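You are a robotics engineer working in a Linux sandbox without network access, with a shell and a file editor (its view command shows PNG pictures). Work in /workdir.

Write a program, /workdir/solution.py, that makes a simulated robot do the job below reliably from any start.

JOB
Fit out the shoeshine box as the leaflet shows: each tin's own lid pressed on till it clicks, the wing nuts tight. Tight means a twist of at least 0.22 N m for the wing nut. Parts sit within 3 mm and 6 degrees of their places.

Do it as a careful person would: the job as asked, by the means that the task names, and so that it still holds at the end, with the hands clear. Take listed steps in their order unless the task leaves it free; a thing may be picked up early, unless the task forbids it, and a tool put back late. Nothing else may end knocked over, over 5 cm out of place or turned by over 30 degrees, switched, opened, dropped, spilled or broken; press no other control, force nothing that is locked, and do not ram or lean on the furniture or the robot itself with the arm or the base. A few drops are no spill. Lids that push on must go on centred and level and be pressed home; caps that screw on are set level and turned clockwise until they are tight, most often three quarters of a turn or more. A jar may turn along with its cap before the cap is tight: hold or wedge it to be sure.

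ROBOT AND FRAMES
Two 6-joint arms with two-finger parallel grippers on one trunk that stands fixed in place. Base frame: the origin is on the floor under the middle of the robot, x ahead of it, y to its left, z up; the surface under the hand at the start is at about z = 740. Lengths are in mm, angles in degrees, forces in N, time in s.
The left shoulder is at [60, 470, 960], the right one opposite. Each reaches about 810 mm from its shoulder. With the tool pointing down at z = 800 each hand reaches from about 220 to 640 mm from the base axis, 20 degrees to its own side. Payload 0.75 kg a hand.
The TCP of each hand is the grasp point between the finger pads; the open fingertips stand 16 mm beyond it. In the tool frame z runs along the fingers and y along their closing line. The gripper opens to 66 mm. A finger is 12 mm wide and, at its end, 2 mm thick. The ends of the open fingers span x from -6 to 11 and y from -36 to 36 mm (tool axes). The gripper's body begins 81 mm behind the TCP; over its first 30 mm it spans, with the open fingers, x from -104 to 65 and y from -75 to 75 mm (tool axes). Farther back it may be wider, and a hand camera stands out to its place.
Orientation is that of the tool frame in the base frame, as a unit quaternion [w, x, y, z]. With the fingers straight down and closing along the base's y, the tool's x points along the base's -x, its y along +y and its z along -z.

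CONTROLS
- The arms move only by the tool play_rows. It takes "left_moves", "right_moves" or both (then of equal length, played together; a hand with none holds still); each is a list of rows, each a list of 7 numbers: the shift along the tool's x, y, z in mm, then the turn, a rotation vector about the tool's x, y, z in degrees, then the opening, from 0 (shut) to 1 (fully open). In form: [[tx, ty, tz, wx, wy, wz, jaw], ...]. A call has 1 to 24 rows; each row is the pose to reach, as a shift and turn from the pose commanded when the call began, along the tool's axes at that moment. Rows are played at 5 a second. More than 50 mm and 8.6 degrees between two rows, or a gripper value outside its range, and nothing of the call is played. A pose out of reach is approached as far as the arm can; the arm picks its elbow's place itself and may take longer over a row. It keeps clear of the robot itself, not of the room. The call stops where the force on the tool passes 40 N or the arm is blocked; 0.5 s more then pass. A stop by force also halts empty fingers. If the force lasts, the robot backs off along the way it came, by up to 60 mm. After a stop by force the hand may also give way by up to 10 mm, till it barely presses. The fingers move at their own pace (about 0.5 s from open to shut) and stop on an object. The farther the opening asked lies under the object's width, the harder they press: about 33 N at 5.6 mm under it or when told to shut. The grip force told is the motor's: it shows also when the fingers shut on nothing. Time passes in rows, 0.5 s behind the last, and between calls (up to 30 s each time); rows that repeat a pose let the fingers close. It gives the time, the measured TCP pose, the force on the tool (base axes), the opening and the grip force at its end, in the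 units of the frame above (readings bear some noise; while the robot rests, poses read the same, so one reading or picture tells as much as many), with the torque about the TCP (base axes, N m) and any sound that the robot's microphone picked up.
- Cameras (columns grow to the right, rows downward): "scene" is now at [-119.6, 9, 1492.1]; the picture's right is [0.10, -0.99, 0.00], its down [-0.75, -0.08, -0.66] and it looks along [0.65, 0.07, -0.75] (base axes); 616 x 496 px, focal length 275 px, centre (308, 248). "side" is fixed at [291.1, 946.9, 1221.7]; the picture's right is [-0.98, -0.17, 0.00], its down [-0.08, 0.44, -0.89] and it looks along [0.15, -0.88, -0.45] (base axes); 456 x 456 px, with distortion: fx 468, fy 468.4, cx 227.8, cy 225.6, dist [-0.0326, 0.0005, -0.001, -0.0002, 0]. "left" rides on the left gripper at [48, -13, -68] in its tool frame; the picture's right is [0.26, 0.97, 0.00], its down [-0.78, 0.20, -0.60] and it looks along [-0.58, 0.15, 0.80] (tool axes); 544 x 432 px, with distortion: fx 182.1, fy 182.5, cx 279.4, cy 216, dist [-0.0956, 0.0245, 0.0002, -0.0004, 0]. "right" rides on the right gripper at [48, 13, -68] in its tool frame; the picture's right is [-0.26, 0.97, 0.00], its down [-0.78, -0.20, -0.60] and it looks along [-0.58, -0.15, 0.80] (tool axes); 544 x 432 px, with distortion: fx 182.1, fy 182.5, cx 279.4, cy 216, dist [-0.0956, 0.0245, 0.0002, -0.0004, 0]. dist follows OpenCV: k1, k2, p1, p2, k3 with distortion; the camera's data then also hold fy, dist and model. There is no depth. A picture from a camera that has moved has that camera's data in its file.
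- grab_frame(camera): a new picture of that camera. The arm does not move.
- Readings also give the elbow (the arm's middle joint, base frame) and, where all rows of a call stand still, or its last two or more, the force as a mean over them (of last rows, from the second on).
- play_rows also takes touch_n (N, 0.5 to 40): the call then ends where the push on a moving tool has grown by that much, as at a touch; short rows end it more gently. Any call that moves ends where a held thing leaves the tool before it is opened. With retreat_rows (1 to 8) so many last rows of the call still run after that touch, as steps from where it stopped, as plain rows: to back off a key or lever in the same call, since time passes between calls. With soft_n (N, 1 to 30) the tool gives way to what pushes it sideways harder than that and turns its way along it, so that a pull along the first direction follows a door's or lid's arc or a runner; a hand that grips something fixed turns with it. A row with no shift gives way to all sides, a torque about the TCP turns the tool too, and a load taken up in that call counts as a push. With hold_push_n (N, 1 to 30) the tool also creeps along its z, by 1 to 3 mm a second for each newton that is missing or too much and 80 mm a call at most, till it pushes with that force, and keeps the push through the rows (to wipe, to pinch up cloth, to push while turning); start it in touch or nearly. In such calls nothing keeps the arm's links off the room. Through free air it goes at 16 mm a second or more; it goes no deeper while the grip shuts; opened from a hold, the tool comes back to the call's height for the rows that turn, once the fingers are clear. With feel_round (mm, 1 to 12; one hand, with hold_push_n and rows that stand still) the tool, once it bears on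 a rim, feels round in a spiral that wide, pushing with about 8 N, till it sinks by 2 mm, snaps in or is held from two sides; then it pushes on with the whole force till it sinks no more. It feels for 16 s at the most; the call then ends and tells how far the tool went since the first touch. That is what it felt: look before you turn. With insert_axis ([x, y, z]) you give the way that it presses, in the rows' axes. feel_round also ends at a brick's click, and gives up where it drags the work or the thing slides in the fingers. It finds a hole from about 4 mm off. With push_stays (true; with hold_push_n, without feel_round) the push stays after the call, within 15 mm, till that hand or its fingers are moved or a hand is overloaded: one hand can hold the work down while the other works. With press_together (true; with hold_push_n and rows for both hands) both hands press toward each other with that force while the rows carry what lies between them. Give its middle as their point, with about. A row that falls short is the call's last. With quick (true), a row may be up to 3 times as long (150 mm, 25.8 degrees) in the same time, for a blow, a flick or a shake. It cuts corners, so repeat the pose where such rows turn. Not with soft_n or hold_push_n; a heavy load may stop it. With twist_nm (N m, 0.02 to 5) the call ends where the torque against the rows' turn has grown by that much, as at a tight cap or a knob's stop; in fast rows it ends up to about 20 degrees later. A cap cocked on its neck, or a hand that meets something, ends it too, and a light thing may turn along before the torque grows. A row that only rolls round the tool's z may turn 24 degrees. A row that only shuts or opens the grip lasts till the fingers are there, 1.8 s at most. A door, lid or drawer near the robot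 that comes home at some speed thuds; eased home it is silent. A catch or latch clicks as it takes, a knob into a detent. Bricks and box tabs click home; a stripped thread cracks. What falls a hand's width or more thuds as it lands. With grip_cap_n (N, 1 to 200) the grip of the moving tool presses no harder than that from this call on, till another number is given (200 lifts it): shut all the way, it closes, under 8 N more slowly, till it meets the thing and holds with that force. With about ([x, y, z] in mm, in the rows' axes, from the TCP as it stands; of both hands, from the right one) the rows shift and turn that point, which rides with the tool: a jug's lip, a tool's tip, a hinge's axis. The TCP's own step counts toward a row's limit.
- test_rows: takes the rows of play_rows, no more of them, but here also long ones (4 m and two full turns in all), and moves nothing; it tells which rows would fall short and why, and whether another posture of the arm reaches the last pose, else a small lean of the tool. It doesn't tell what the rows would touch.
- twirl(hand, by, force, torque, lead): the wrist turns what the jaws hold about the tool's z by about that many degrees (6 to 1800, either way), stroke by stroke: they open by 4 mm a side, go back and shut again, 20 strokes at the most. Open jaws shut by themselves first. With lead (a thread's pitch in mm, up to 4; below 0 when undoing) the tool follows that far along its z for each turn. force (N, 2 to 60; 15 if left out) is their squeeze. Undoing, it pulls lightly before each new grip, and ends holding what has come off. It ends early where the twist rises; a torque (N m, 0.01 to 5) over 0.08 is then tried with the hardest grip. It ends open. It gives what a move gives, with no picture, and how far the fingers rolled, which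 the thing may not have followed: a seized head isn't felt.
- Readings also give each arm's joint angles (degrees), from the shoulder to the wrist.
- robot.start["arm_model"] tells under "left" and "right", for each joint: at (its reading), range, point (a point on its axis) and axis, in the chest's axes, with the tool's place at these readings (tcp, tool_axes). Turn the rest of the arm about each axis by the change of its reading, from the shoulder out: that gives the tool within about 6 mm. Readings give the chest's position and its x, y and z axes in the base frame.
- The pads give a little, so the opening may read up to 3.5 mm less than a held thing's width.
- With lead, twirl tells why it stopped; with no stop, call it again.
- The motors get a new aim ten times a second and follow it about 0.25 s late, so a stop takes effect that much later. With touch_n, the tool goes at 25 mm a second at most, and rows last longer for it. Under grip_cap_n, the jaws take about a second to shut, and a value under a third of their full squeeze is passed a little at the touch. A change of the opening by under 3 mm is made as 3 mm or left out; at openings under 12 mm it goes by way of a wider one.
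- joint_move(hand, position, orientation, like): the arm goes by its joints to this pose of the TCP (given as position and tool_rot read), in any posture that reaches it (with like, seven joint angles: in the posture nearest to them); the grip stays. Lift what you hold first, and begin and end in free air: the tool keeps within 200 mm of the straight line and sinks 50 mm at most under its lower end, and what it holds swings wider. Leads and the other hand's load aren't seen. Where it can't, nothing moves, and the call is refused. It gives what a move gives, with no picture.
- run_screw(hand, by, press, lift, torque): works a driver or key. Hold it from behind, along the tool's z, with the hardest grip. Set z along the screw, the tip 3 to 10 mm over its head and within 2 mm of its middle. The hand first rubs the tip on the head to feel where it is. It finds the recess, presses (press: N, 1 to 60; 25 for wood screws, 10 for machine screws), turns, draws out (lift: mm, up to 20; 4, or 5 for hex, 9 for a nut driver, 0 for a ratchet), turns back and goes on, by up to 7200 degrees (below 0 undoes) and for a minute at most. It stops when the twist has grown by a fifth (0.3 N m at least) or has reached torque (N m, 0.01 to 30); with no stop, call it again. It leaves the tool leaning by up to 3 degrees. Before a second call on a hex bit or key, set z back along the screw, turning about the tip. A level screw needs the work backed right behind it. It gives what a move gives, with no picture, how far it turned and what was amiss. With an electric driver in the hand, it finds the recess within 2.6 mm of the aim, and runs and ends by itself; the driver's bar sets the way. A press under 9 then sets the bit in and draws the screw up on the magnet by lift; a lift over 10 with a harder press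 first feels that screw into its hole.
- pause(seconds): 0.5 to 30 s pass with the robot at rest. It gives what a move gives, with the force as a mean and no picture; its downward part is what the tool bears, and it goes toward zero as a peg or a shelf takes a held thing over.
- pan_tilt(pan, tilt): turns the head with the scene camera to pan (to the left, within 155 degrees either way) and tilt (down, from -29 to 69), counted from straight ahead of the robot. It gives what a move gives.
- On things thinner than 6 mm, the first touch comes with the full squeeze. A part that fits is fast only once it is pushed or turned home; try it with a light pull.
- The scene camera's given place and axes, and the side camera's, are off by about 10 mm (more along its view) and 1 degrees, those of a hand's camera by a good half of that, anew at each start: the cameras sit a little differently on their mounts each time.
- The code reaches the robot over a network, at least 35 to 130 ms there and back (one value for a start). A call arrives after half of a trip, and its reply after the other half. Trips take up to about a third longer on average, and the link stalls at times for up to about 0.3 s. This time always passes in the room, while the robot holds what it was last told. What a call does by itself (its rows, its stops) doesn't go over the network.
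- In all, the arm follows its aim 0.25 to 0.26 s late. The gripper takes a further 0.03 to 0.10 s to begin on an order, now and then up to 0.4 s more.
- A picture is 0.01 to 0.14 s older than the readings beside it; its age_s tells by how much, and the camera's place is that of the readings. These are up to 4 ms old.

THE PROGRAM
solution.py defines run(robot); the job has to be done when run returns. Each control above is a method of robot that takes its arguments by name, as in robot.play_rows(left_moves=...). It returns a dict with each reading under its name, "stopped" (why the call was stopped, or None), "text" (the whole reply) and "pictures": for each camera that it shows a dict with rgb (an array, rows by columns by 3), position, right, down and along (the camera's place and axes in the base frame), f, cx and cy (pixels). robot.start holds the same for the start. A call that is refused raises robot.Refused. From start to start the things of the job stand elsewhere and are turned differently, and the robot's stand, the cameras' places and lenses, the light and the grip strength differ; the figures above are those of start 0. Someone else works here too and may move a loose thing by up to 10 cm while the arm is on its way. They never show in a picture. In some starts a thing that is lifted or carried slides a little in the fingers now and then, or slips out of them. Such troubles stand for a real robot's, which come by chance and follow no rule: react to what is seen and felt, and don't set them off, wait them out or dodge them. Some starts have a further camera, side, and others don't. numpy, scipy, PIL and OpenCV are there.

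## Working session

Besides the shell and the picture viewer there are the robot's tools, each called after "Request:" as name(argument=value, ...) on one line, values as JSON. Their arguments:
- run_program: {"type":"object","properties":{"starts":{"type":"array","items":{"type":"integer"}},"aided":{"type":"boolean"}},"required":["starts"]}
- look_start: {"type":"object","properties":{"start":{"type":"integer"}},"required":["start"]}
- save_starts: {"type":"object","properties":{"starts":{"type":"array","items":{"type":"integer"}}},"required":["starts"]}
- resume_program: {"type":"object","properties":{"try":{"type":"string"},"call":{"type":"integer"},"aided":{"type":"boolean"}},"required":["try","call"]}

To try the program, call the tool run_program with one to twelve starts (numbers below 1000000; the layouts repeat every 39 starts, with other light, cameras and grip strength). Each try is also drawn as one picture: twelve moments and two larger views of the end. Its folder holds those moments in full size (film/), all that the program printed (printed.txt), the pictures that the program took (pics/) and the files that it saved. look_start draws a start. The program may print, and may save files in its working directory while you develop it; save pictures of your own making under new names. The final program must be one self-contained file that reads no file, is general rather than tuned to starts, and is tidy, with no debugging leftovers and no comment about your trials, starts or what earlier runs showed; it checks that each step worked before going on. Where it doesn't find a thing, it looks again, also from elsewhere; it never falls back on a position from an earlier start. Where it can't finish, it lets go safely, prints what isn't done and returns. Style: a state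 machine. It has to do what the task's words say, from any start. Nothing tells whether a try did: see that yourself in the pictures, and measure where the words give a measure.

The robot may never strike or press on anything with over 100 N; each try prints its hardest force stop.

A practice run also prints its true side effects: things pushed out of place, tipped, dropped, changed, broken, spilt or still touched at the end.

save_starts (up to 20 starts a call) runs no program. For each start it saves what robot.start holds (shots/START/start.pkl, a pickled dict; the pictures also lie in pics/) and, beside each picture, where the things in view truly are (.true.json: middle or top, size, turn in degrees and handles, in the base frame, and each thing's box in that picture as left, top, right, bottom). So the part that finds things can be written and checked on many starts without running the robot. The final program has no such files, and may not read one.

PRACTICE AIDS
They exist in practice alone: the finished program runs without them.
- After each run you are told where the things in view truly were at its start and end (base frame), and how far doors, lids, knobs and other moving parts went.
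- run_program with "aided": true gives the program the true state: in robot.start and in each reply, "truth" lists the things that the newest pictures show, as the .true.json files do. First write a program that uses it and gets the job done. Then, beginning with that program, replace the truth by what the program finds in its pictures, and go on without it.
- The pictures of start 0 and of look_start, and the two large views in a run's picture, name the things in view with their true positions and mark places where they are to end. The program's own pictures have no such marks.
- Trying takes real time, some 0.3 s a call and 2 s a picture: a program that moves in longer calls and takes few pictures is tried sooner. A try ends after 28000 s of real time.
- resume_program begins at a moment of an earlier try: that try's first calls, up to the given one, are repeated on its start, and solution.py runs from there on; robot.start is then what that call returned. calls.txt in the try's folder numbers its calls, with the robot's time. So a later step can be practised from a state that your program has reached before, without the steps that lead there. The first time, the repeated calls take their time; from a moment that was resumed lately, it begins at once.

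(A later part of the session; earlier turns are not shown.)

Request:
run_program(starts=[36,29,40,45], aided=true)

```text
start 36: the program ran to its end; ended at 495 s after 301 calls; force stops 0; side effects: none; picture: runs/028_start36/film.png
truly, at the start (base frame, mm): shoeshine box middle [470.0, -5.0, 815.0], turned -80.0 degrees; long divider middle [451.0, -223.0, 764.0], turned -2.0 degrees; short divider middle [449.0, -265.0, 764.0], turned -2.0 degrees; short divider middle [448.0, -307.0, 764.0], turned -2.0 degrees; small black polish tin middle [379.0, 315.0, 751.0], turned -66.0 degrees; small brown polish tin middle [507.0, 215.0, 751.0], turned 48.0 degrees; small neutral polish tin middle [522.0, 357.0, 751.0], turned -41.0 degrees; blue-capped bottle middle [602.0, 310.0, 784.0], turned -179.0 degrees; red-capped bottle middle [621.0, 56.0, 784.0], turned -19.0 degrees; round dauber middle [527.0, -479.0, 782.0], turned 22.0 degrees; round dauber middle [719.0, -403.0, 782.0], turned 73.0 degrees; footrest bar middle [285.0, -14.0, 748.0], turned -92.0 degrees; rubber-topped foot pad middle [395.0, -400.0, 760.0], turned 0.0 degrees; black tin lid middle [520.0, 446.0, 745.0], turned -95.0 degrees; brown tin lid middle [331.0, 215.0, 745.0], turned -179.0 degrees; neutral tin lid middle [269.0, 361.0, 745.0], turned -102.0 degrees
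truly, at the end (base frame, mm): shoeshine box middle [436.0, 2.0, 815.0], turned -90.0 degrees; long divider middle [436.0, 2.0, 770.0], turned -90.0 degrees; short divider middle [436.0, 50.0, 770.0], turned 180.0 degrees; short divider middle [436.0, -45.0, 770.0], turned 180.0 degrees; small black polish tin middle [398.0, 97.0, 756.0], turned 145.0 degrees; small brown polish tin middle [397.0, 3.0, 756.0], turned 58.0 degrees; small neutral polish tin middle [397.0, -92.0, 756.0], turned -109.0 degrees; blue-capped bottle middle [602.0, 310.0, 784.0], turned -179.0 degrees; red-capped bottle middle [621.0, 56.0, 784.0], turned -19.0 degrees; round dauber middle [527.0, -479.0, 782.0], turned 22.0 degrees; round dauber middle [719.0, -403.0, 782.0], turned 73.0 degrees; footrest bar middle [285.0, -14.0, 748.0], turned -92.0 degrees; rubber-topped foot pad middle [395.0, -400.0, 760.0], turned 0.0 degrees; black tin lid middle [398.0, 97.0, 764.0], turned -116.0 degrees; brown tin lid middle [397.0, 3.0, 765.0], turned -102.0 degrees; neutral tin lid middle [269.0, 361.0, 745.0], turned -102.0 degrees
ify lid 0.67/78 d (0.6 -0.8 -0.5 -0.2 0.3 -0.0)
== [234-251] t396 cpu1 INSERT -> CHECK (1.0 -0.5 0.4) true in box (-95.0 -38.0 20.0) tilt 0
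== [251-251] t396 cpu0 CHECK -> PRESS 
[253]   look box 0.87/223 d (-0.3 -0.2 0.0 0.0 0.0 0.1)  w0.0
[262]    !! play_rows None ['heard: snap']
== [251-264] t412 cpu1 PRESS -> LOOK_OVER (402.3 98.8 758.5) true in box (-95.0 -38.0 19.0) tilt 0
== [264-267] t419 cpu0 LOOK_OVER -> PLAN 
== [267-267] t419 cpu0 PLAN -> APPROACH brown lid at (334.9 215.5 740.0) -> box left cost 0.2 lean 10 drop 8
[269]   look box 0.94/48 bar 0.91/103 lid 0.74/77 d (-0.3 -0.1 -0.0 0.0 -0.0 -0.0)  w65.6
== [267-269] t425 cpu0 APPROACH -> PICK 
[271]   look lid 0.80/77 d (-0.1 -0.2 -0.0 0.0 -0.0 -0.0)  w65.6
[275]   look lid 0.76/75 d (-1.1 0.3 0.2 -0.2 1.0 0.0)  w56.6
== [269-275] t430 cpu0 PICK -> INSERT 
[278]   look box 0.79/350 lid 0.78/75 d (0.2 -0.0 0.1 -0.1 -0.9 -0.0) seat (1.8 -1.6 43.2) tilt 0.9 w56.6
[280]   look box 0.79/287 lid 0.75/75 d (-0.1 -0.0 -0.2 -0.1 0.8 0.0) seat (2.2 1.9 22.6) tilt 0.2 w56.6
[282]   look box 0.75/232 lid 0.66/74 d (0.2 0.1 -0.1 0.0 -0.5 -0.0) seat (-2.3 -0.9 9.5) tilt 0.3 w56.6
[292]   look box 0.79/368 d (0.2 0.1 0.0 -0.0 0.0 0.0)  w64.6
[292]   verify lid 0.65/62W d (0.6 -0.1 -3.2 3.6 4.7 -0.0)
== [275-292] t449 cpu1 INSERT -> CHECK (0.6 -3.2 5.9) true in box (-1.0 -39.0 20.0) tilt 0
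CHECK: the brown lid does not sit right
== [292-292] t449 cpu0 CHECK -> RECOVER 
== [292-294] t452 cpu0 RECOVER -> LOOK_OVER 
== [294-297] t459 cpu0 LOOK_OVER -> PLAN 
PLAN: there is no way to bring the brown lid
== [297-297] t459 cpu9 PLAN -> RECOVER 
== [297-297] t459 cpu0 RECOVER -> LOOK_OVER 
== [297-298] t459 cpu0 LOOK_OVER -> PLAN 
PLAN: there is no way to bring the brown lid
== [298-298] t459 cpu9 PLAN -> RECOVER 
== [298-298] t459 cpu0 RECOVER -> LOOK_OVER 
== [298-299] t459 cpu0 LOOK_OVER -> PLAN 
PLAN: there is no way to bring the brown lid
== [299-299] t459 cpu9 PLAN -> RECOVER 
== [299-299] t459 cpu0 RECOVER -> LOOK_OVER 
== [299-300] t459 cpu0 LOOK_OVER -> PLAN 
PLAN: there is no way to bring the brown lid
== [300-300] t459 cpu9 PLAN -> RECOVER 
== [300-300] t459 cpu0 RECOVER -> LOOK_OVER 
== [300-301] t459 cpu0 LOOK_OVER -> PLAN 
== [301-301] t459 cpu0 PLAN -> FINISH 
not done: brown lid
not done: neutral lid
not done: blue bottle
not done:  dauber
not done:  dauber
not done: red bottle
not done:  bar
not done:  nut
not done:  nut
not done:  pad
== [301-301] t459 cpu0 FINISH -> DONE 
calls 302 real 469 cpu 89

start 29: the program ran to its end; ended at 576 s after 378 calls; force stops 4, the hardest at 44 N; side effects: none; picture: runs/028_start29/film.png
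truly, at the start (base frame, mm): shoeshine box middle [447.0, 59.0, 815.0], turned -88.0 degrees; long divider middle [455.0, -170.0, 764.0], turned 0.0 degrees; short divider middle [455.0, -212.0, 764.0], turned 0.0 degrees; short divider middle [455.0, -254.0, 764.0], turned 0.0 degrees; small black polish tin middle [419.0, 386.0, 751.0], turned -76.0 degrees; small brown polish tin middle [510.0, 397.0, 751.0], turned -14.0 degrees; small neutral polish tin middle [436.0, 295.0, 751.0], turned -165.0 degrees; blue-capped bottle middle [669.0, 321.0, 784.0], turned -118.0 degrees; red-capped bottle middle [586.0, 341.0, 784.0], turned -6.0 degrees; round dauber middle [676.0, -260.0, 782.0], turned 114.0 degrees; round dauber middle [586.0, 9.0, 782.0], turned -12.0 degrees; footrest bar middle [293.0, 31.0, 748.0], turned -84.0 degrees; rubber-topped foot pad middle [371.0, -445.0, 753.0], turned 11.0 degrees; black tin lid middle [618.0, 443.0, 745.0], turned -43.0 degrees; brown tin lid middle [614.0, 149.0, 745.0], turned -53.0 degrees; neutral tin lid middle [310.0, 425.0, 745.0], turned -59.0 degrees
truly, at the end (base frame, mm): shoeshine box middle [444.0, 64.0, 815.0], turned -89.0 degrees; long divider middle [444.0, 64.0, 770.0], turned 91.0 degrees; short divider middle [443.0, 111.0, 770.0], turned 1.0 degrees; short divider middle [445.0, 17.0, 770.0], turned -179.0 degrees; small black polish tin middle [402.0, 158.0, 756.0], turned 142.0 degrees; small brown polish tin middle [404.0, 64.0, 756.0], turned -44.0 degrees; small neutral polish tin middle [408.0, -32.0, 756.0], turned 126.0 degrees; blue-capped bottle middle [669.0, 321.0, 784.0], turned -118.0 degrees; red-capped bottle middle [586.0, 341.0, 784.0], turned -6.0 degrees; round dauber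 middle [676.0, -260.0, 782.0], turned 114.0 degrees; round dauber middle [586.0, 9.0, 782.0], turned -12.0 degrees; footrest bar middle [293.0, 31.0, 748.0], turned -84.0 degrees; rubber-topped foot pad middle [371.0, -445.0, 753.0], turned 11.0 degrees; black tin lid middle [402.0, 158.0, 764.0], turned -46.0 degrees; brown tin lid middle [404.0, 64.0, 764.0], turned 19.0 degrees; neutral tin lid middle [310.0, 425.0, 745.0], turned -59.0 degrees
-0.4 -40.0 19.0) tilt 0
== [322-324] t484 cpu0 RECOVER -> LOOK_OVER 
== [324-326] t490 cpu0 LOOK_OVER -> PLAN 
== [326-326] t490 cpu0 PLAN -> CHECK 
== [326-326] t490 cpu0 CHECK -> PRESS 
[329]   look box 0.77/291 d (-1.0 -0.6 0.0 -0.0 -0.0 -0.1)  w0.0
[336]    !! play_rows stopped in row 3 (left hand): the force on the tool passed its limit at 41 N (the readings are from after the stop); the commanded pose is now the measured one ['stopped in row 3 (left hand): the force on the tool passed its limit at 41 N (the readings are from after the stop); the commanded pose is now the measured one']
PRESS: the brown lid does not click
== [326-338] t509 cpu1 PRESS -> RECOVER (0.7 -0.7 0.5) true in box (0.6 -39.0 19.0) tilt 0
== [338-340] t512 cpu0 RECOVER -> LOOK_OVER 
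== [340-342] t517 cpu0 LOOK_OVER -> PLAN 
== [342-342] t517 cpu0 PLAN -> CHECK 
== [342-342] t517 cpu0 CHECK -> PRESS 
[345]   look box 0.80/254 d (-0.5 -0.6 0.0 -0.0 0.0 -0.1)  w0.0
[353]    !! play_rows stopped in row 3 (left hand): the force on the tool passed its limit at 44 N (the readings are from after the stop); the commanded pose is now the measured one ['stopped in row 3 (left hand): the force on the tool passed its limit at 44 N (the readings are from after the stop); the commanded pose is now the measured one']
PRESS: the brown lid does not click
== [342-355] t538 cpu1 PRESS -> RECOVER (0.7 -0.7 0.5) true in box (1.3 -39.0 19.0) tilt 0
== [355-357] t541 cpu0 RECOVER -> LOOK_OVER 
== [357-360] t548 cpu0 LOOK_OVER -> PLAN 
== [360-360] t548 cpu0 PLAN -> CHECK 
== [360-360] t548 cpu0 CHECK -> PRESS 
[363]   look box 0.79/286 d (-0.6 -0.4 0.0 0.0 0.0 -0.0)  w0.0
[371]    !! play_rows stopped in row 3 (left hand): the force on the tool passed its limit at 43 N (the readings are from after the stop); the commanded pose is now the measured one ['stopped in row 3 (left hand): the force on the tool passed its limit at 43 N (the readings are from after the stop); the commanded pose is now the measured one']
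PRESS: the brown lid does not click
== [360-373] t568 cpu1 PRESS -> RECOVER (0.7 -0.7 0.5) true in box (-0.7 -40.0 19.0) tilt 0
== [373-375] t571 cpu0 RECOVER -> LOOK_OVER 
== [375-377] t576 cpu0 LOOK_OVER -> PLAN 
== [377-377] t576 cpu0 PLAN -> FINISH 
not done: brown lid
not done: neutral lid
not done: blue bottle
not done:  dauber
not done:  dauber
not done: red bottle
not done:  bar
not done:  nut
not done:  nut
not done:  pad
== [377-377] t576 cpu0 FINISH -> DONE 
calls 378 real 503 cpu 53

start 40: the program ran to its end; ended at 486 s after 302 calls; force stops 0; side effects: none; picture: runs/028_start40/film.png
truly, at the start (base frame, mm): shoeshine box middle [559.0, -81.0, 815.0], turned -178.0 degrees; long divider middle [454.0, -217.0, 764.0], turned 3.0 degrees; short divider middle [456.0, -259.0, 764.0], turned 3.0 degrees; short divider middle [458.0, -301.0, 764.0], turned 3.0 degrees; small black polish tin middle [597.0, 92.0, 751.0], turned -104.0 degrees; small brown polish tin middle [405.0, 411.0, 751.0], turned -179.0 degrees; small neutral polish tin middle [501.0, 174.0, 751.0], turned 43.0 degrees; blue-capped bottle middle [441.0, 526.0, 784.0], turned -80.0 degrees; red-capped bottle middle [478.0, 368.0, 784.0], turned 157.0 degrees; round dauber middle [592.0, -309.0, 782.0], turned 174.0 degrees; round dauber middle [452.0, -521.0, 782.0], turned 61.0 degrees; footrest bar middle [355.0, 0.0, 748.0], turned -90.0 degrees; rubber-topped foot pad middle [458.0, -391.0, 760.0], turned -3.0 degrees; black tin lid middle [322.0, 458.0, 745.0], turned 163.0 degrees; brown tin lid middle [395.0, 283.0, 745.0], turned -101.0 degrees; neutral tin lid middle [562.0, 361.0, 745.0], turned -138.0 degrees
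truly, at the end (base frame, mm): shoeshine box middle [418.0, 31.0, 815.0], turned -79.0 degrees; long divider middle [418.0, 31.0, 770.0], turned 101.0 degrees; short divider middle [410.0, 77.0, 770.0], turned -169.0 degrees; short divider middle [427.0, -15.0, 770.0], turned -169.0 degrees; small black polish tin middle [363.0, 118.0, 756.0], turned -36.0 degrees; small brown polish tin middle [381.0, 23.0, 756.0], turned 92.0 degrees; small neutral polish tin middle [398.0, -69.0, 756.0], turned 15.0 degrees; blue-capped bottle middle [441.0, 526.0, 784.0], turned -80.0 degrees; red-capped bottle middle [478.0, 368.0, 784.0], turned 157.0 degrees; round dauber middle [592.0, -309.0, 782.0], turned 174.0 degrees; round dauber middle [452.0, -521.0, 782.0], turned 61.0 degrees; footrest bar middle [624.0, 477.0, 748.0], turned -50.0 degrees; rubber-topped foot pad middle [458.0, -391.0, 760.0], turned -3.0 degrees; black tin lid middle [363.0, 118.0, 765.0], turned 124.0 degrees; brown tin lid middle [395.0, 283.0, 745.0], turned -101.0 degrees; neutral tin lid middle [562.0, 361.0, 745.0], turned -138.0 degrees
.4) tilt 0.2 w53.3
[261]   look box 0.78/155 tin 0.71/57 d (-0.2 -0.0 0.1 -0.1 0.2 0.0) seat (0.1 -0.4 11.0) tilt 0.2 w53.3
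[266]   look box 0.82/263 d (0.3 0.0 0.0 0.0 0.0 0.0)  w61.4
[266]   verify tin 0.74/50 d (0.0 0.3 -1.0 0.0 0.7 0.0)
== [255-266] t395 cpu1 INSERT -> CHECK (0.3 -1.0 0.7) true in box (94.3 -38.7 5.0) tilt 0
== [266-266] t395 cpu0 CHECK -> LOOK_OVER 
== [266-269] t402 cpu0 LOOK_OVER -> PLAN 
== [269-269] t402 cpu2 PLAN -> APPROACH black lid at (321.1 458.7 740.0) -> box left cost 1.3 lean 20 drop 8
[271]   look bar - lid 0.75/77 d (0.2 0.7 -0.0 -0.0 -0.0 -0.0)  w66.0
== [269-271] t409 cpu0 APPROACH -> PICK 
[273]   look lid 0.78/77 d (-0.1 0.2 -0.0 -0.0 -0.0 0.0)  w66.0
[277]   look lid 0.79/74 d (0.7 0.1 -0.5 -0.0 -0.8 0.0)  w56.7
== [271-277] t415 cpu0 PICK -> INSERT 
[280]   look box 0.86/164 lid 0.78/73 d (-0.2 0.1 0.3 0.1 0.2 -0.0) seat (-0.1 -0.3 45.3) tilt 0.4 w56.7
[282]   look box 0.83/129 lid 0.64/74 d (-0.1 -0.0 0.0 -0.1 0.5 -0.0) seat (-0.5 -0.8 18.3) tilt 0.6 w56.7
[284]   look box 0.81/124 lid 0.62/75 d (-0.1 -0.1 -0.2 -0.1 0.5 -0.0) seat (0.8 0.8 11.8) tilt 0.9 w56.7
[294]   look box 0.83/197 d (-0.5 -0.6 0.0 0.0 -0.0 0.0)  w60.8
[294]   verify lid 0.86/45W d (3.9 -0.0 -2.7 -2.1 0.2 0.0)
== [277-294] t434 cpu1 INSERT -> CHECK (3.9 -2.7 2.1) true in box (-95.9 -37.4 20.0) tilt 0
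CHECK: the black lid does not sit right
== [294-294] t434 cpu0 CHECK -> RECOVER 
== [294-296] t437 cpu0 RECOVER -> LOOK_OVER 
== [296-298] t442 cpu0 LOOK_OVER -> PLAN 
PLAN: there is no way to bring the black lid
== [298-298] t442 cpu11 PLAN -> RECOVER 
== [298-298] t442 cpu0 RECOVER -> LOOK_OVER 
== [298-299] t442 cpu0 LOOK_OVER -> PLAN 
PLAN: there is no way to bring the black lid
== [299-299] t442 cpu11 PLAN -> RECOVER 
== [299-299] t442 cpu0 RECOVER -> LOOK_OVER 
== [299-300] t442 cpu0 LOOK_OVER -> PLAN 
PLAN: there is no way to bring the black lid
== [300-300] t442 cpu11 PLAN -> RECOVER 
== [300-300] t442 cpu0 RECOVER -> LOOK_OVER 
== [300-301] t442 cpu0 LOOK_OVER -> PLAN 
PLAN: there is no way to bring the black lid
== [301-301] t442 cpu11 PLAN -> RECOVER 
== [301-301] t442 cpu0 RECOVER -> LOOK_OVER 
== [301-302] t442 cpu0 LOOK_OVER -> PLAN 
== [302-302] t442 cpu0 PLAN -> FINISH 
not done: black lid
not done: brown lid
not done: neutral lid
not done: blue bottle
not done:  dauber
not done:  dauber
not done: red bottle
not done:  bar
not done:  nut
not done:  nut
not done:  pad
== [302-302] t442 cpu0 FINISH -> DONE 
calls 303 real 459 cpu 88

start 45: the program ran to its end; ended at 479 s after 283 calls; force stops 0; side effects: none; picture: runs/028_start45/film.png
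truly, at the start (base frame, mm): shoeshine box middle [470.0, -17.0, 815.0], turned 90.0 degrees; long divider middle [468.0, -256.0, 764.0], turned -1.0 degrees; short divider middle [467.0, -298.0, 764.0], turned -1.0 degrees; short divider middle [466.0, -340.0, 764.0], turned -1.0 degrees; small black polish tin middle [314.0, 478.0, 751.0], turned 54.0 degrees; small brown polish tin middle [611.0, 187.0, 751.0], turned -53.0 degrees; small neutral polish tin middle [642.0, 354.0, 751.0], turned 74.0 degrees; blue-capped bottle middle [503.0, 261.0, 784.0], turned -129.0 degrees; red-capped bottle middle [620.0, -70.0, 784.0], turned -121.0 degrees; round dauber middle [677.0, -336.0, 782.0], turned -153.0 degrees; round dauber middle [269.0, -387.0, 782.0], turned 145.0 degrees; footrest bar middle [277.0, -80.0, 748.0], turned -89.0 degrees; rubber-topped foot pad middle [622.0, -538.0, 756.0], turned -49.0 degrees; black tin lid middle [421.0, 322.0, 745.0], turned -156.0 degrees; brown tin lid middle [270.0, 220.0, 745.0], turned -75.0 degrees; neutral tin lid middle [361.0, 200.0, 745.0], turned 63.0 degrees
truly, at the end (base frame, mm): shoeshine box middle [470.0, -17.0, 815.0], turned 90.0 degrees; long divider middle [470.0, -17.0, 770.0], turned 90.0 degrees; short divider middle [470.0, 30.0, 770.0], turned 180.0 degrees; short divider middle [470.0, -64.0, 770.0], turned 180.0 degrees; small black polish tin middle [508.0, -112.0, 756.0], turned -90.0 degrees; small brown polish tin middle [508.0, -17.0, 756.0], turned -75.0 degrees; small neutral polish tin middle [510.0, 79.0, 756.0], turned -179.0 degrees; blue-capped bottle middle [503.0, 261.0, 784.0], turned -129.0 degrees; red-capped bottle middle [620.0, -70.0, 784.0], turned -121.0 degrees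; round dauber middle [677.0, -336.0, 782.0], turned -153.0 degrees; round dauber middle [269.0, -387.0, 782.0], turned 145.0 degrees; footrest bar middle [277.0, -80.0, 748.0], turned -89.0 degrees; rubber-topped foot pad middle [622.0, -538.0, 756.0], turned -49.0 degrees; black tin lid middle [510.0, -108.0, 768.0], turned -20.0 degrees; brown tin lid middle [270.0, 220.0, 745.0], turned -75.0 degrees; neutral tin lid middle [361.0, 200.0, 745.0], turned 63.0 degrees
  w66.0
== [229-231] t388 cpu0 APPROACH -> PICK 
[233]   look lid 0.87/74 d (0.2 -0.0 -0.0 0.0 -0.0 0.0)  w66.0
[237]   look lid 0.88/70 d (-0.3 0.1 0.4 -0.0 -0.5 0.0)  w56.5
== [231-237] t395 cpu0 PICK -> SET_DOWN 
[239]   look box 0.91/92 bar 0.93/95 lid 0.87/70 d (0.0 0.1 -0.0 -0.0 -0.1 -0.0)  w56.5
[241]   look lid 0.86/70 d (0.0 0.0 -0.1 0.1 -0.1 0.0)  w56.5
[246]   look lid 0.73/60 d (0.0 0.3 -0.0 -0.0 0.0 0.0)  w66.0
== [237-246] t407 cpu0 SET_DOWN -> LOOK_OVER (276.3 19.0 756.0) true [278.0, 20.0, 761.0] yaw 114.0 tilt 0
== [246-249] t414 cpu0 LOOK_OVER -> PLAN 
== [249-249] t414 cpu3 PLAN -> APPROACH black lid at (276.3 19.0 756.0) -> box right cost 5.9 lean 25 drop 12
[252]   look box 0.84/59 bar 0.75/66 lid 0.60/63 d (-1.4 -0.2 -0.0 -0.0 -0.0 0.0)  w65.5
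== [249-252] t423 cpu0 APPROACH -> PICK 
[254]   look lid 0.73/63 d (-0.6 0.1 -0.0 -0.0 -0.0 -0.0)  w65.5
[259]   look lid 0.79/73 d (0.8 -0.6 0.7 -0.2 -0.8 0.0)  w56.8
== [252-259] t430 cpu0 PICK -> INSERT 
[262]   look box 0.81/159 lid 0.74/73 d (0.2 0.0 -0.2 0.0 0.1 0.0) seat (0.5 0.6 44.4) tilt 0.3 w56.8
[264]   look box 0.79/169 lid 0.75/73 d (0.4 -0.1 0.2 0.3 2.1 0.0) seat (-1.4 1.2 18.8) tilt 2.2 w56.8
[266]   look box 0.83/147 lid 0.76/73 d (0.1 -0.0 -0.1 0.2 -0.0 0.0) seat (0.9 0.1 11.8) tilt 0.6 w56.8
[275]   look box 0.80/198 d (-0.2 0.2 -0.0 -0.0 -0.0 -0.1)  w60.7
[275]   verify lid 0.66/72W d (-0.4 2.1 0.6 -8.3 -0.1 -0.0)
== [259-275] t450 cpu1 INSERT -> CHECK (2.2 0.6 8.3) true in box (-91.0 -40.0 16.0) tilt 13
CHECK: the black lid does not sit right
== [275-275] t450 cpu0 CHECK -> RECOVER 
== [275-277] t453 cpu0 RECOVER -> LOOK_OVER 
== [277-280] t459 cpu0 LOOK_OVER -> PLAN 
PLAN: there is no way to bring the black lid
== [280-280] t459 cpu6 PLAN -> RECOVER 
== [280-280] t459 cpu0 RECOVER -> LOOK_OVER 
== [280-281] t459 cpu0 LOOK_OVER -> PLAN 
PLAN: there is no way to bring the black lid
== [281-281] t459 cpu7 PLAN -> RECOVER 
== [281-281] t459 cpu0 RECOVER -> LOOK_OVER 
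== [281-282] t459 cpu0 LOOK_OVER -> PLAN 
PLAN: there is no way to bring the black lid
== [282-282] t459 cpu6 PLAN -> RECOVER 
== [282-282] t459 cpu0 RECOVER -> LOOK_OVER 
== [282-283] t459 cpu0 LOOK_OVER -> PLAN 
== [283-283] t459 cpu0 PLAN -> FINISH 
not done: black lid
not done: brown lid
not done: neutral lid
not done: blue bottle
not done:  dauber
not done:  dauber
not done: red bottle
not done:  bar
not done:  nut
not done:  nut
not done:  pad
== [283-283] t459 cpu0 FINISH -> DONE 
calls 284 real 463 cpu 94
```

```bash
cd /workdir; for s in 36 29 40 45; do echo "--- $s"; grep -h -E "INSERT ->|SET_DOWN ->|MOVE_BOX|PRESS|verify|refind|^[A-Z_]+: |heard|went since" runs/028_start$s/printed.txt | grep -v "no way" | cut -c1-150 | head -42; done
```

```text
--- 36
== [21-21] t43 cpu1 PLAN -> MOVE_BOX (474.8 -4.0) -80 -> (440.0 0.0) -90 pull 1
== [21-43] t87 cpu1 MOVE_BOX -> LOOK_OVER (439.9 1.6) -90.0 true [435.0, 1.0, 815.0] yaw -90.0 tilt 0
[75]   verify long 0.83/63 d (-0.1 0.0 -0.1 -0.1 0.0 -0.1)
== [56-75] t135 cpu1 INSERT -> CHECK (0.1 -0.1 0.2) true in box (-0.0 -1.0 12.0) tilt 0
[102]    !! play_rows stopped in row 2 (right hand): it sank and bears again, or is held from two sides; the commanded pose is now the measured one ['
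[107]   verify short 0.91/53 d (0.0 -0.4 0.2 0.2 -0.1 -0.0)
== [87-107] t182 cpu1 INSERT -> CHECK (0.4 0.2 0.3) true in box (-48.0 0.0 12.0) tilt 0
[132]   verify short 0.95/55 d (-0.0 0.2 0.1 -0.3 0.1 -0.0)
== [118-132] t221 cpu1 INSERT -> CHECK (0.2 0.1 0.3) true in box (47.0 0.0 12.0) tilt 0
[162]   verify tin 0.75/41 d (-0.7 -0.1 -0.6 0.1 -0.2 0.0)
== [143-162] t269 cpu2 INSERT -> CHECK (0.7 -0.6 0.2) true in box (-95.0 -38.0 5.0) tilt 0
[194]   verify tin 0.71/48 d (-0.1 0.2 -1.5 -0.3 0.9 -0.0)
== [176-194] t316 cpu2 INSERT -> CHECK (0.2 -1.5 1.0) true in box (-1.0 -39.0 5.0) tilt 0
[223]   verify tin 0.65/50 d (0.4 0.1 -0.4 0.5 0.5 0.0)
== [206-223] t358 cpu2 INSERT -> CHECK (0.4 -0.4 0.7) true in box (94.0 -39.0 5.0) tilt 0
[251]   verify lid 0.67/78 d (0.6 -0.8 -0.5 -0.2 0.3 -0.0)
== [234-251] t396 cpu1 INSERT -> CHECK (1.0 -0.5 0.4) true in box (-95.0 -38.0 20.0) tilt 0
== [251-251] t396 cpu0 CHECK -> PRESS 
[262]    !! play_rows None ['heard: snap']
== [251-264] t412 cpu1 PRESS -> LOOK_OVER (402.3 98.8 758.5) true in box (-95.0 -38.0 19.0) tilt 0
[292]   verify lid 0.65/62W d (0.6 -0.1 -3.2 3.6 4.7 -0.0)
== [275-292] t449 cpu1 INSERT -> CHECK (0.6 -3.2 5.9) true in box (-1.0 -39.0 20.0) tilt 0
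CHECK: the brown lid does not sit right
--- 29
[47]   verify long 0.81/92 d (-0.0 -0.3 0.1 -0.1 -0.1 -0.1)
== [29-47] t85 cpu1 INSERT -> CHECK (0.3 0.1 0.1) true in box (0.0 0.0 12.0) tilt 0
[77]   verify short 0.97/77 d (-0.0 -0.8 0.2 -1.6 -0.0 0.1)
== [59-77] t127 cpu1 INSERT -> LOOK_OVER (447.6 10.2 752.2) true in box (47.0 -0.6 12.0) tilt 0
[108]   verify short 0.93/57 d (-0.2 0.3 0.4 0.1 0.0 0.0)
== [90-108] t168 cpu1 INSERT -> CHECK (0.4 0.4 0.1) true in box (-47.0 0.6 12.0) tilt 0
[138]   verify short 0.95/72 d (0.4 -0.8 0.1 -2.1 -0.1 0.1)
== [120-138] t213 cpu1 INSERT -> CHECK (0.9 0.1 2.1) true in box (47.0 -1.6 12.0) tilt 0
[166]   verify tin 0.69/42 d (-0.5 -0.2 -0.1 0.2 -0.4 0.0)
== [150-166] t258 cpu2 INSERT -> CHECK (0.6 -0.1 0.5) true in box (-95.4 -38.7 5.0) tilt 0
[196]   verify tin 0.73/47 d (-0.1 -0.2 -1.1 0.3 0.1 0.0)
== [178-196] t298 cpu2 INSERT -> CHECK (0.2 -1.1 0.3) true in box (-0.4 -40.0 5.0) tilt 0
[202]   refind [('neutral tin', '(503.3 309.2)')]
APPROACH: the neutral tin lies otherwise than planned for
[232]   verify tin 0.68/58 d (0.7 -0.5 -0.2 0.5 1.4 -0.0)
== [216-232] t355 cpu1 INSERT -> CHECK (0.9 -0.2 1.5) true in box (95.7 -39.4 5.0) tilt 0
[256]   verify lid 0.80/78 d (0.8 0.1 -0.1 -0.5 0.6 -0.0)
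== [243-256] t391 cpu1 INSERT -> CHECK (0.8 -0.1 0.7) true in box (-95.4 -38.7 20.0) tilt 0
== [256-256] t391 cpu0 CHECK -> PRESS 
[264]    !! play_rows None ['heard: snap']
== [256-266] t404 cpu1 PRESS -> LOOK_OVER (404.6 152.5 759.0) true in box (-95.4 -39.7 19.0) tilt 0
[294]   verify lid 0.72/77 d (0.2 0.8 -0.7 -0.4 0.2 -0.0)
== [278-294] t439 cpu1 INSERT -> CHECK (0.8 -0.7 0.5) true in box (-0.4 -40.0 20.0) tilt 0
== [294-294] t439 cpu0 CHECK -> PRESS 
[302]    !! play_rows None ['heard: snap']
PRESS: row 1 steps farther than a row can; nothing moved
== [294-302] t450 cpu1 PRESS -> RECOVER (0.8 -0.7 0.5) true in box (-0.4 -41.0 19.0) tilt 0
== [306-306] t459 cpu0 CHECK -> PRESS 
PRESS: the brown lid does not click
== [306-322] t482 cpu1 PRESS -> RECOVER (0.8 -0.7 0.5) true in box (-0.4 -40.0 19.0) tilt 0
== [326-326] t490 cpu0 CHECK -> PRESS 
PRESS: the brown lid does not click
== [326-338] t509 cpu1 PRESS -> RECOVER (0.7 -0.7 0.5) true in box (0.6 -39.0 19.0) tilt 0
== [342-342] t517 cpu0 CHECK -> PRESS 
PRESS: the brown lid does not click
== [342-355] t538 cpu1 PRESS -> RECOVER (0.7 -0.7 0.5) true in box (1.3 -39.0 19.0) tilt 0
== [360-360] t548 cpu0 CHECK -> PRESS 
PRESS: the brown lid does not click
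== [360-373] t568 cpu1 PRESS -> RECOVER (0.7 -0.7 0.5) true in box (-0.7 -40.0 19.0) tilt 0
--- 40
== [30-39] t72 cpu0 SET_DOWN -> LOOK_OVER (563.2 238.1 740.0) true [563.0, 236.0, 751.0] yaw 78.0 tilt 0
== [50-60] t105 cpu1 SET_DOWN -> LOOK_OVER (621.8 479.0 740.0) true [624.0, 477.0, 748.0] yaw -50.0 tilt 0
== [63-63] t112 cpu1 PLAN -> MOVE_BOX (558.9 -79.4) -178 -> (420.0 30.0) -80 pull 20
== [63-90] t155 cpu1 MOVE_BOX -> LOOK_OVER (418.5 31.4) -79.5 true [419.0, 31.0, 815.0] yaw -79.0 tilt 0
[123]   verify long 0.90/85 d (0.5 0.2 0.2 0.0 0.0 0.0)
== [102-123] t198 cpu1 INSERT -> CHECK (0.6 0.2 0.0) true in box (-1.0 0.2 12.0) tilt 0
[155]   verify short 0.90/72 d (0.2 -0.4 0.2 -0.0 0.0 -0.0)
== [136-155] t242 cpu1 INSERT -> CHECK (0.5 0.2 0.0) true in box (-46.9 -0.1 12.0) tilt 0
[184]   verify short 0.97/57 d (-0.1 -0.2 -0.1 -0.0 0.1 0.0)
== [166-184] t284 cpu1 INSERT -> CHECK (0.3 -0.1 0.1) true in box (46.9 0.1 12.0) tilt 0
[215]   verify tin 0.73/51 d (0.6 0.3 -0.3 -0.3 0.9 0.0)
== [199-215] t329 cpu1 INSERT -> CHECK (0.7 -0.3 0.9) true in box (-95.9 -37.4 5.0) tilt 0
[244]   verify tin 0.73/46 d (0.4 0.2 -1.1 0.2 0.4 0.0)
== [227-244] t363 cpu1 INSERT -> CHECK (0.4 -1.1 0.5) true in box (-0.4 -38.6 5.0) tilt 0
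[266]   verify tin 0.74/50 d (0.0 0.3 -1.0 0.0 0.7 0.0)
== [255-266] t395 cpu1 INSERT -> CHECK (0.3 -1.0 0.7) true in box (94.3 -38.7 5.0) tilt 0
[294]   verify lid 0.86/45W d (3.9 -0.0 -2.7 -2.1 0.2 0.0)
== [277-294] t434 cpu1 INSERT -> CHECK (3.9 -2.7 2.1) true in box (-95.9 -37.4 20.0) tilt 0
CHECK: the black lid does not sit right
--- 45
[50]   verify long 0.91/60 d (-0.4 -0.0 -0.1 -0.0 -0.4 -0.1)
== [30-50] t90 cpu1 INSERT -> CHECK (0.4 -0.1 0.4) true in box (-1.0 0.0 12.0) tilt 0
[79]   verify short 0.93/42 d (0.0 -0.4 0.2 0.2 -0.0 -0.0)
== [61-79] t133 cpu1 INSERT -> CHECK (0.4 0.2 0.2) true in box (47.0 0.0 12.0) tilt 0
[111]   verify short 0.95/47 d (-0.0 -0.2 0.1 -0.0 -0.0 -0.0)
== [92-111] t177 cpu1 INSERT -> CHECK (0.2 0.1 0.0) true in box (-47.0 0.0 12.0) tilt 0
== [123-132] t218 cpu1 SET_DOWN -> LOOK_OVER (274.6 18.8 756.0) true [276.0, 19.0, 767.0] yaw 50.0 tilt 0
[161]   verify tin 0.77/40 d (0.0 1.2 -0.1 -0.6 -0.1 -0.0)
== [144-161] t266 cpu1 INSERT -> CHECK (1.2 -0.1 0.6) true in box (-95.0 -38.0 5.0) tilt 0
[190]   verify tin 0.81/39W d (1.3 -0.1 -4.0 -1.7 0.6 0.0)
== [174-190] t305 cpu1 INSERT -> CHECK (1.3 -4.0 1.8) true in box (0.0 -39.0 5.0) tilt 0
[220]   verify tin 0.92/38W d (-0.9 -1.3 -7.9 -4.8 -0.4 -0.0)
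== [202-220] t357 cpu1 INSERT -> CHECK (1.5 -7.9 4.8) true in box (96.0 -40.0 5.0) tilt 0
[225]   refind [('black lid', '(403.4 358.1)')]
APPROACH: the black lid lies otherwise than planned for
== [237-246] t407 cpu0 SET_DOWN -> LOOK_OVER (276.3 19.0 756.0) true [278.0, 20.0, 761.0] yaw 114.0 tilt 0
[275]   verify lid 0.66/72W d (-0.4 2.1 0.6 -8.3 -0.1 -0.0)
== [259-275] t450 cpu1 INSERT -> CHECK (2.2 0.6 8.3) true in box (-91.0 -40.0 16.0) tilt 13
CHECK: the black lid does not sit right
```

```bash
cd /workdir && wc src/*.py
```

```text
   164    643   4607 src/a_geo.py
   309   1964  15563 src/b_vision.py
    82    334   2810 src/c_filter.py
   248   1260   9691 src/d_shapes.py
   208   1429  11498 src/d_skins.py
   344   1887  16115 src/e_cell.py
   206   1472  10746 src/f_plan.py
   150   1107   8587 src/g_find.py
   228   1808  13580 src/h_layout.py
   294   1685  15067 src/i_hands.py
   255   1123  11073 src/j_job.py
    71    447   3619 src/z_dev.py
  2559  15159 122956 total
```

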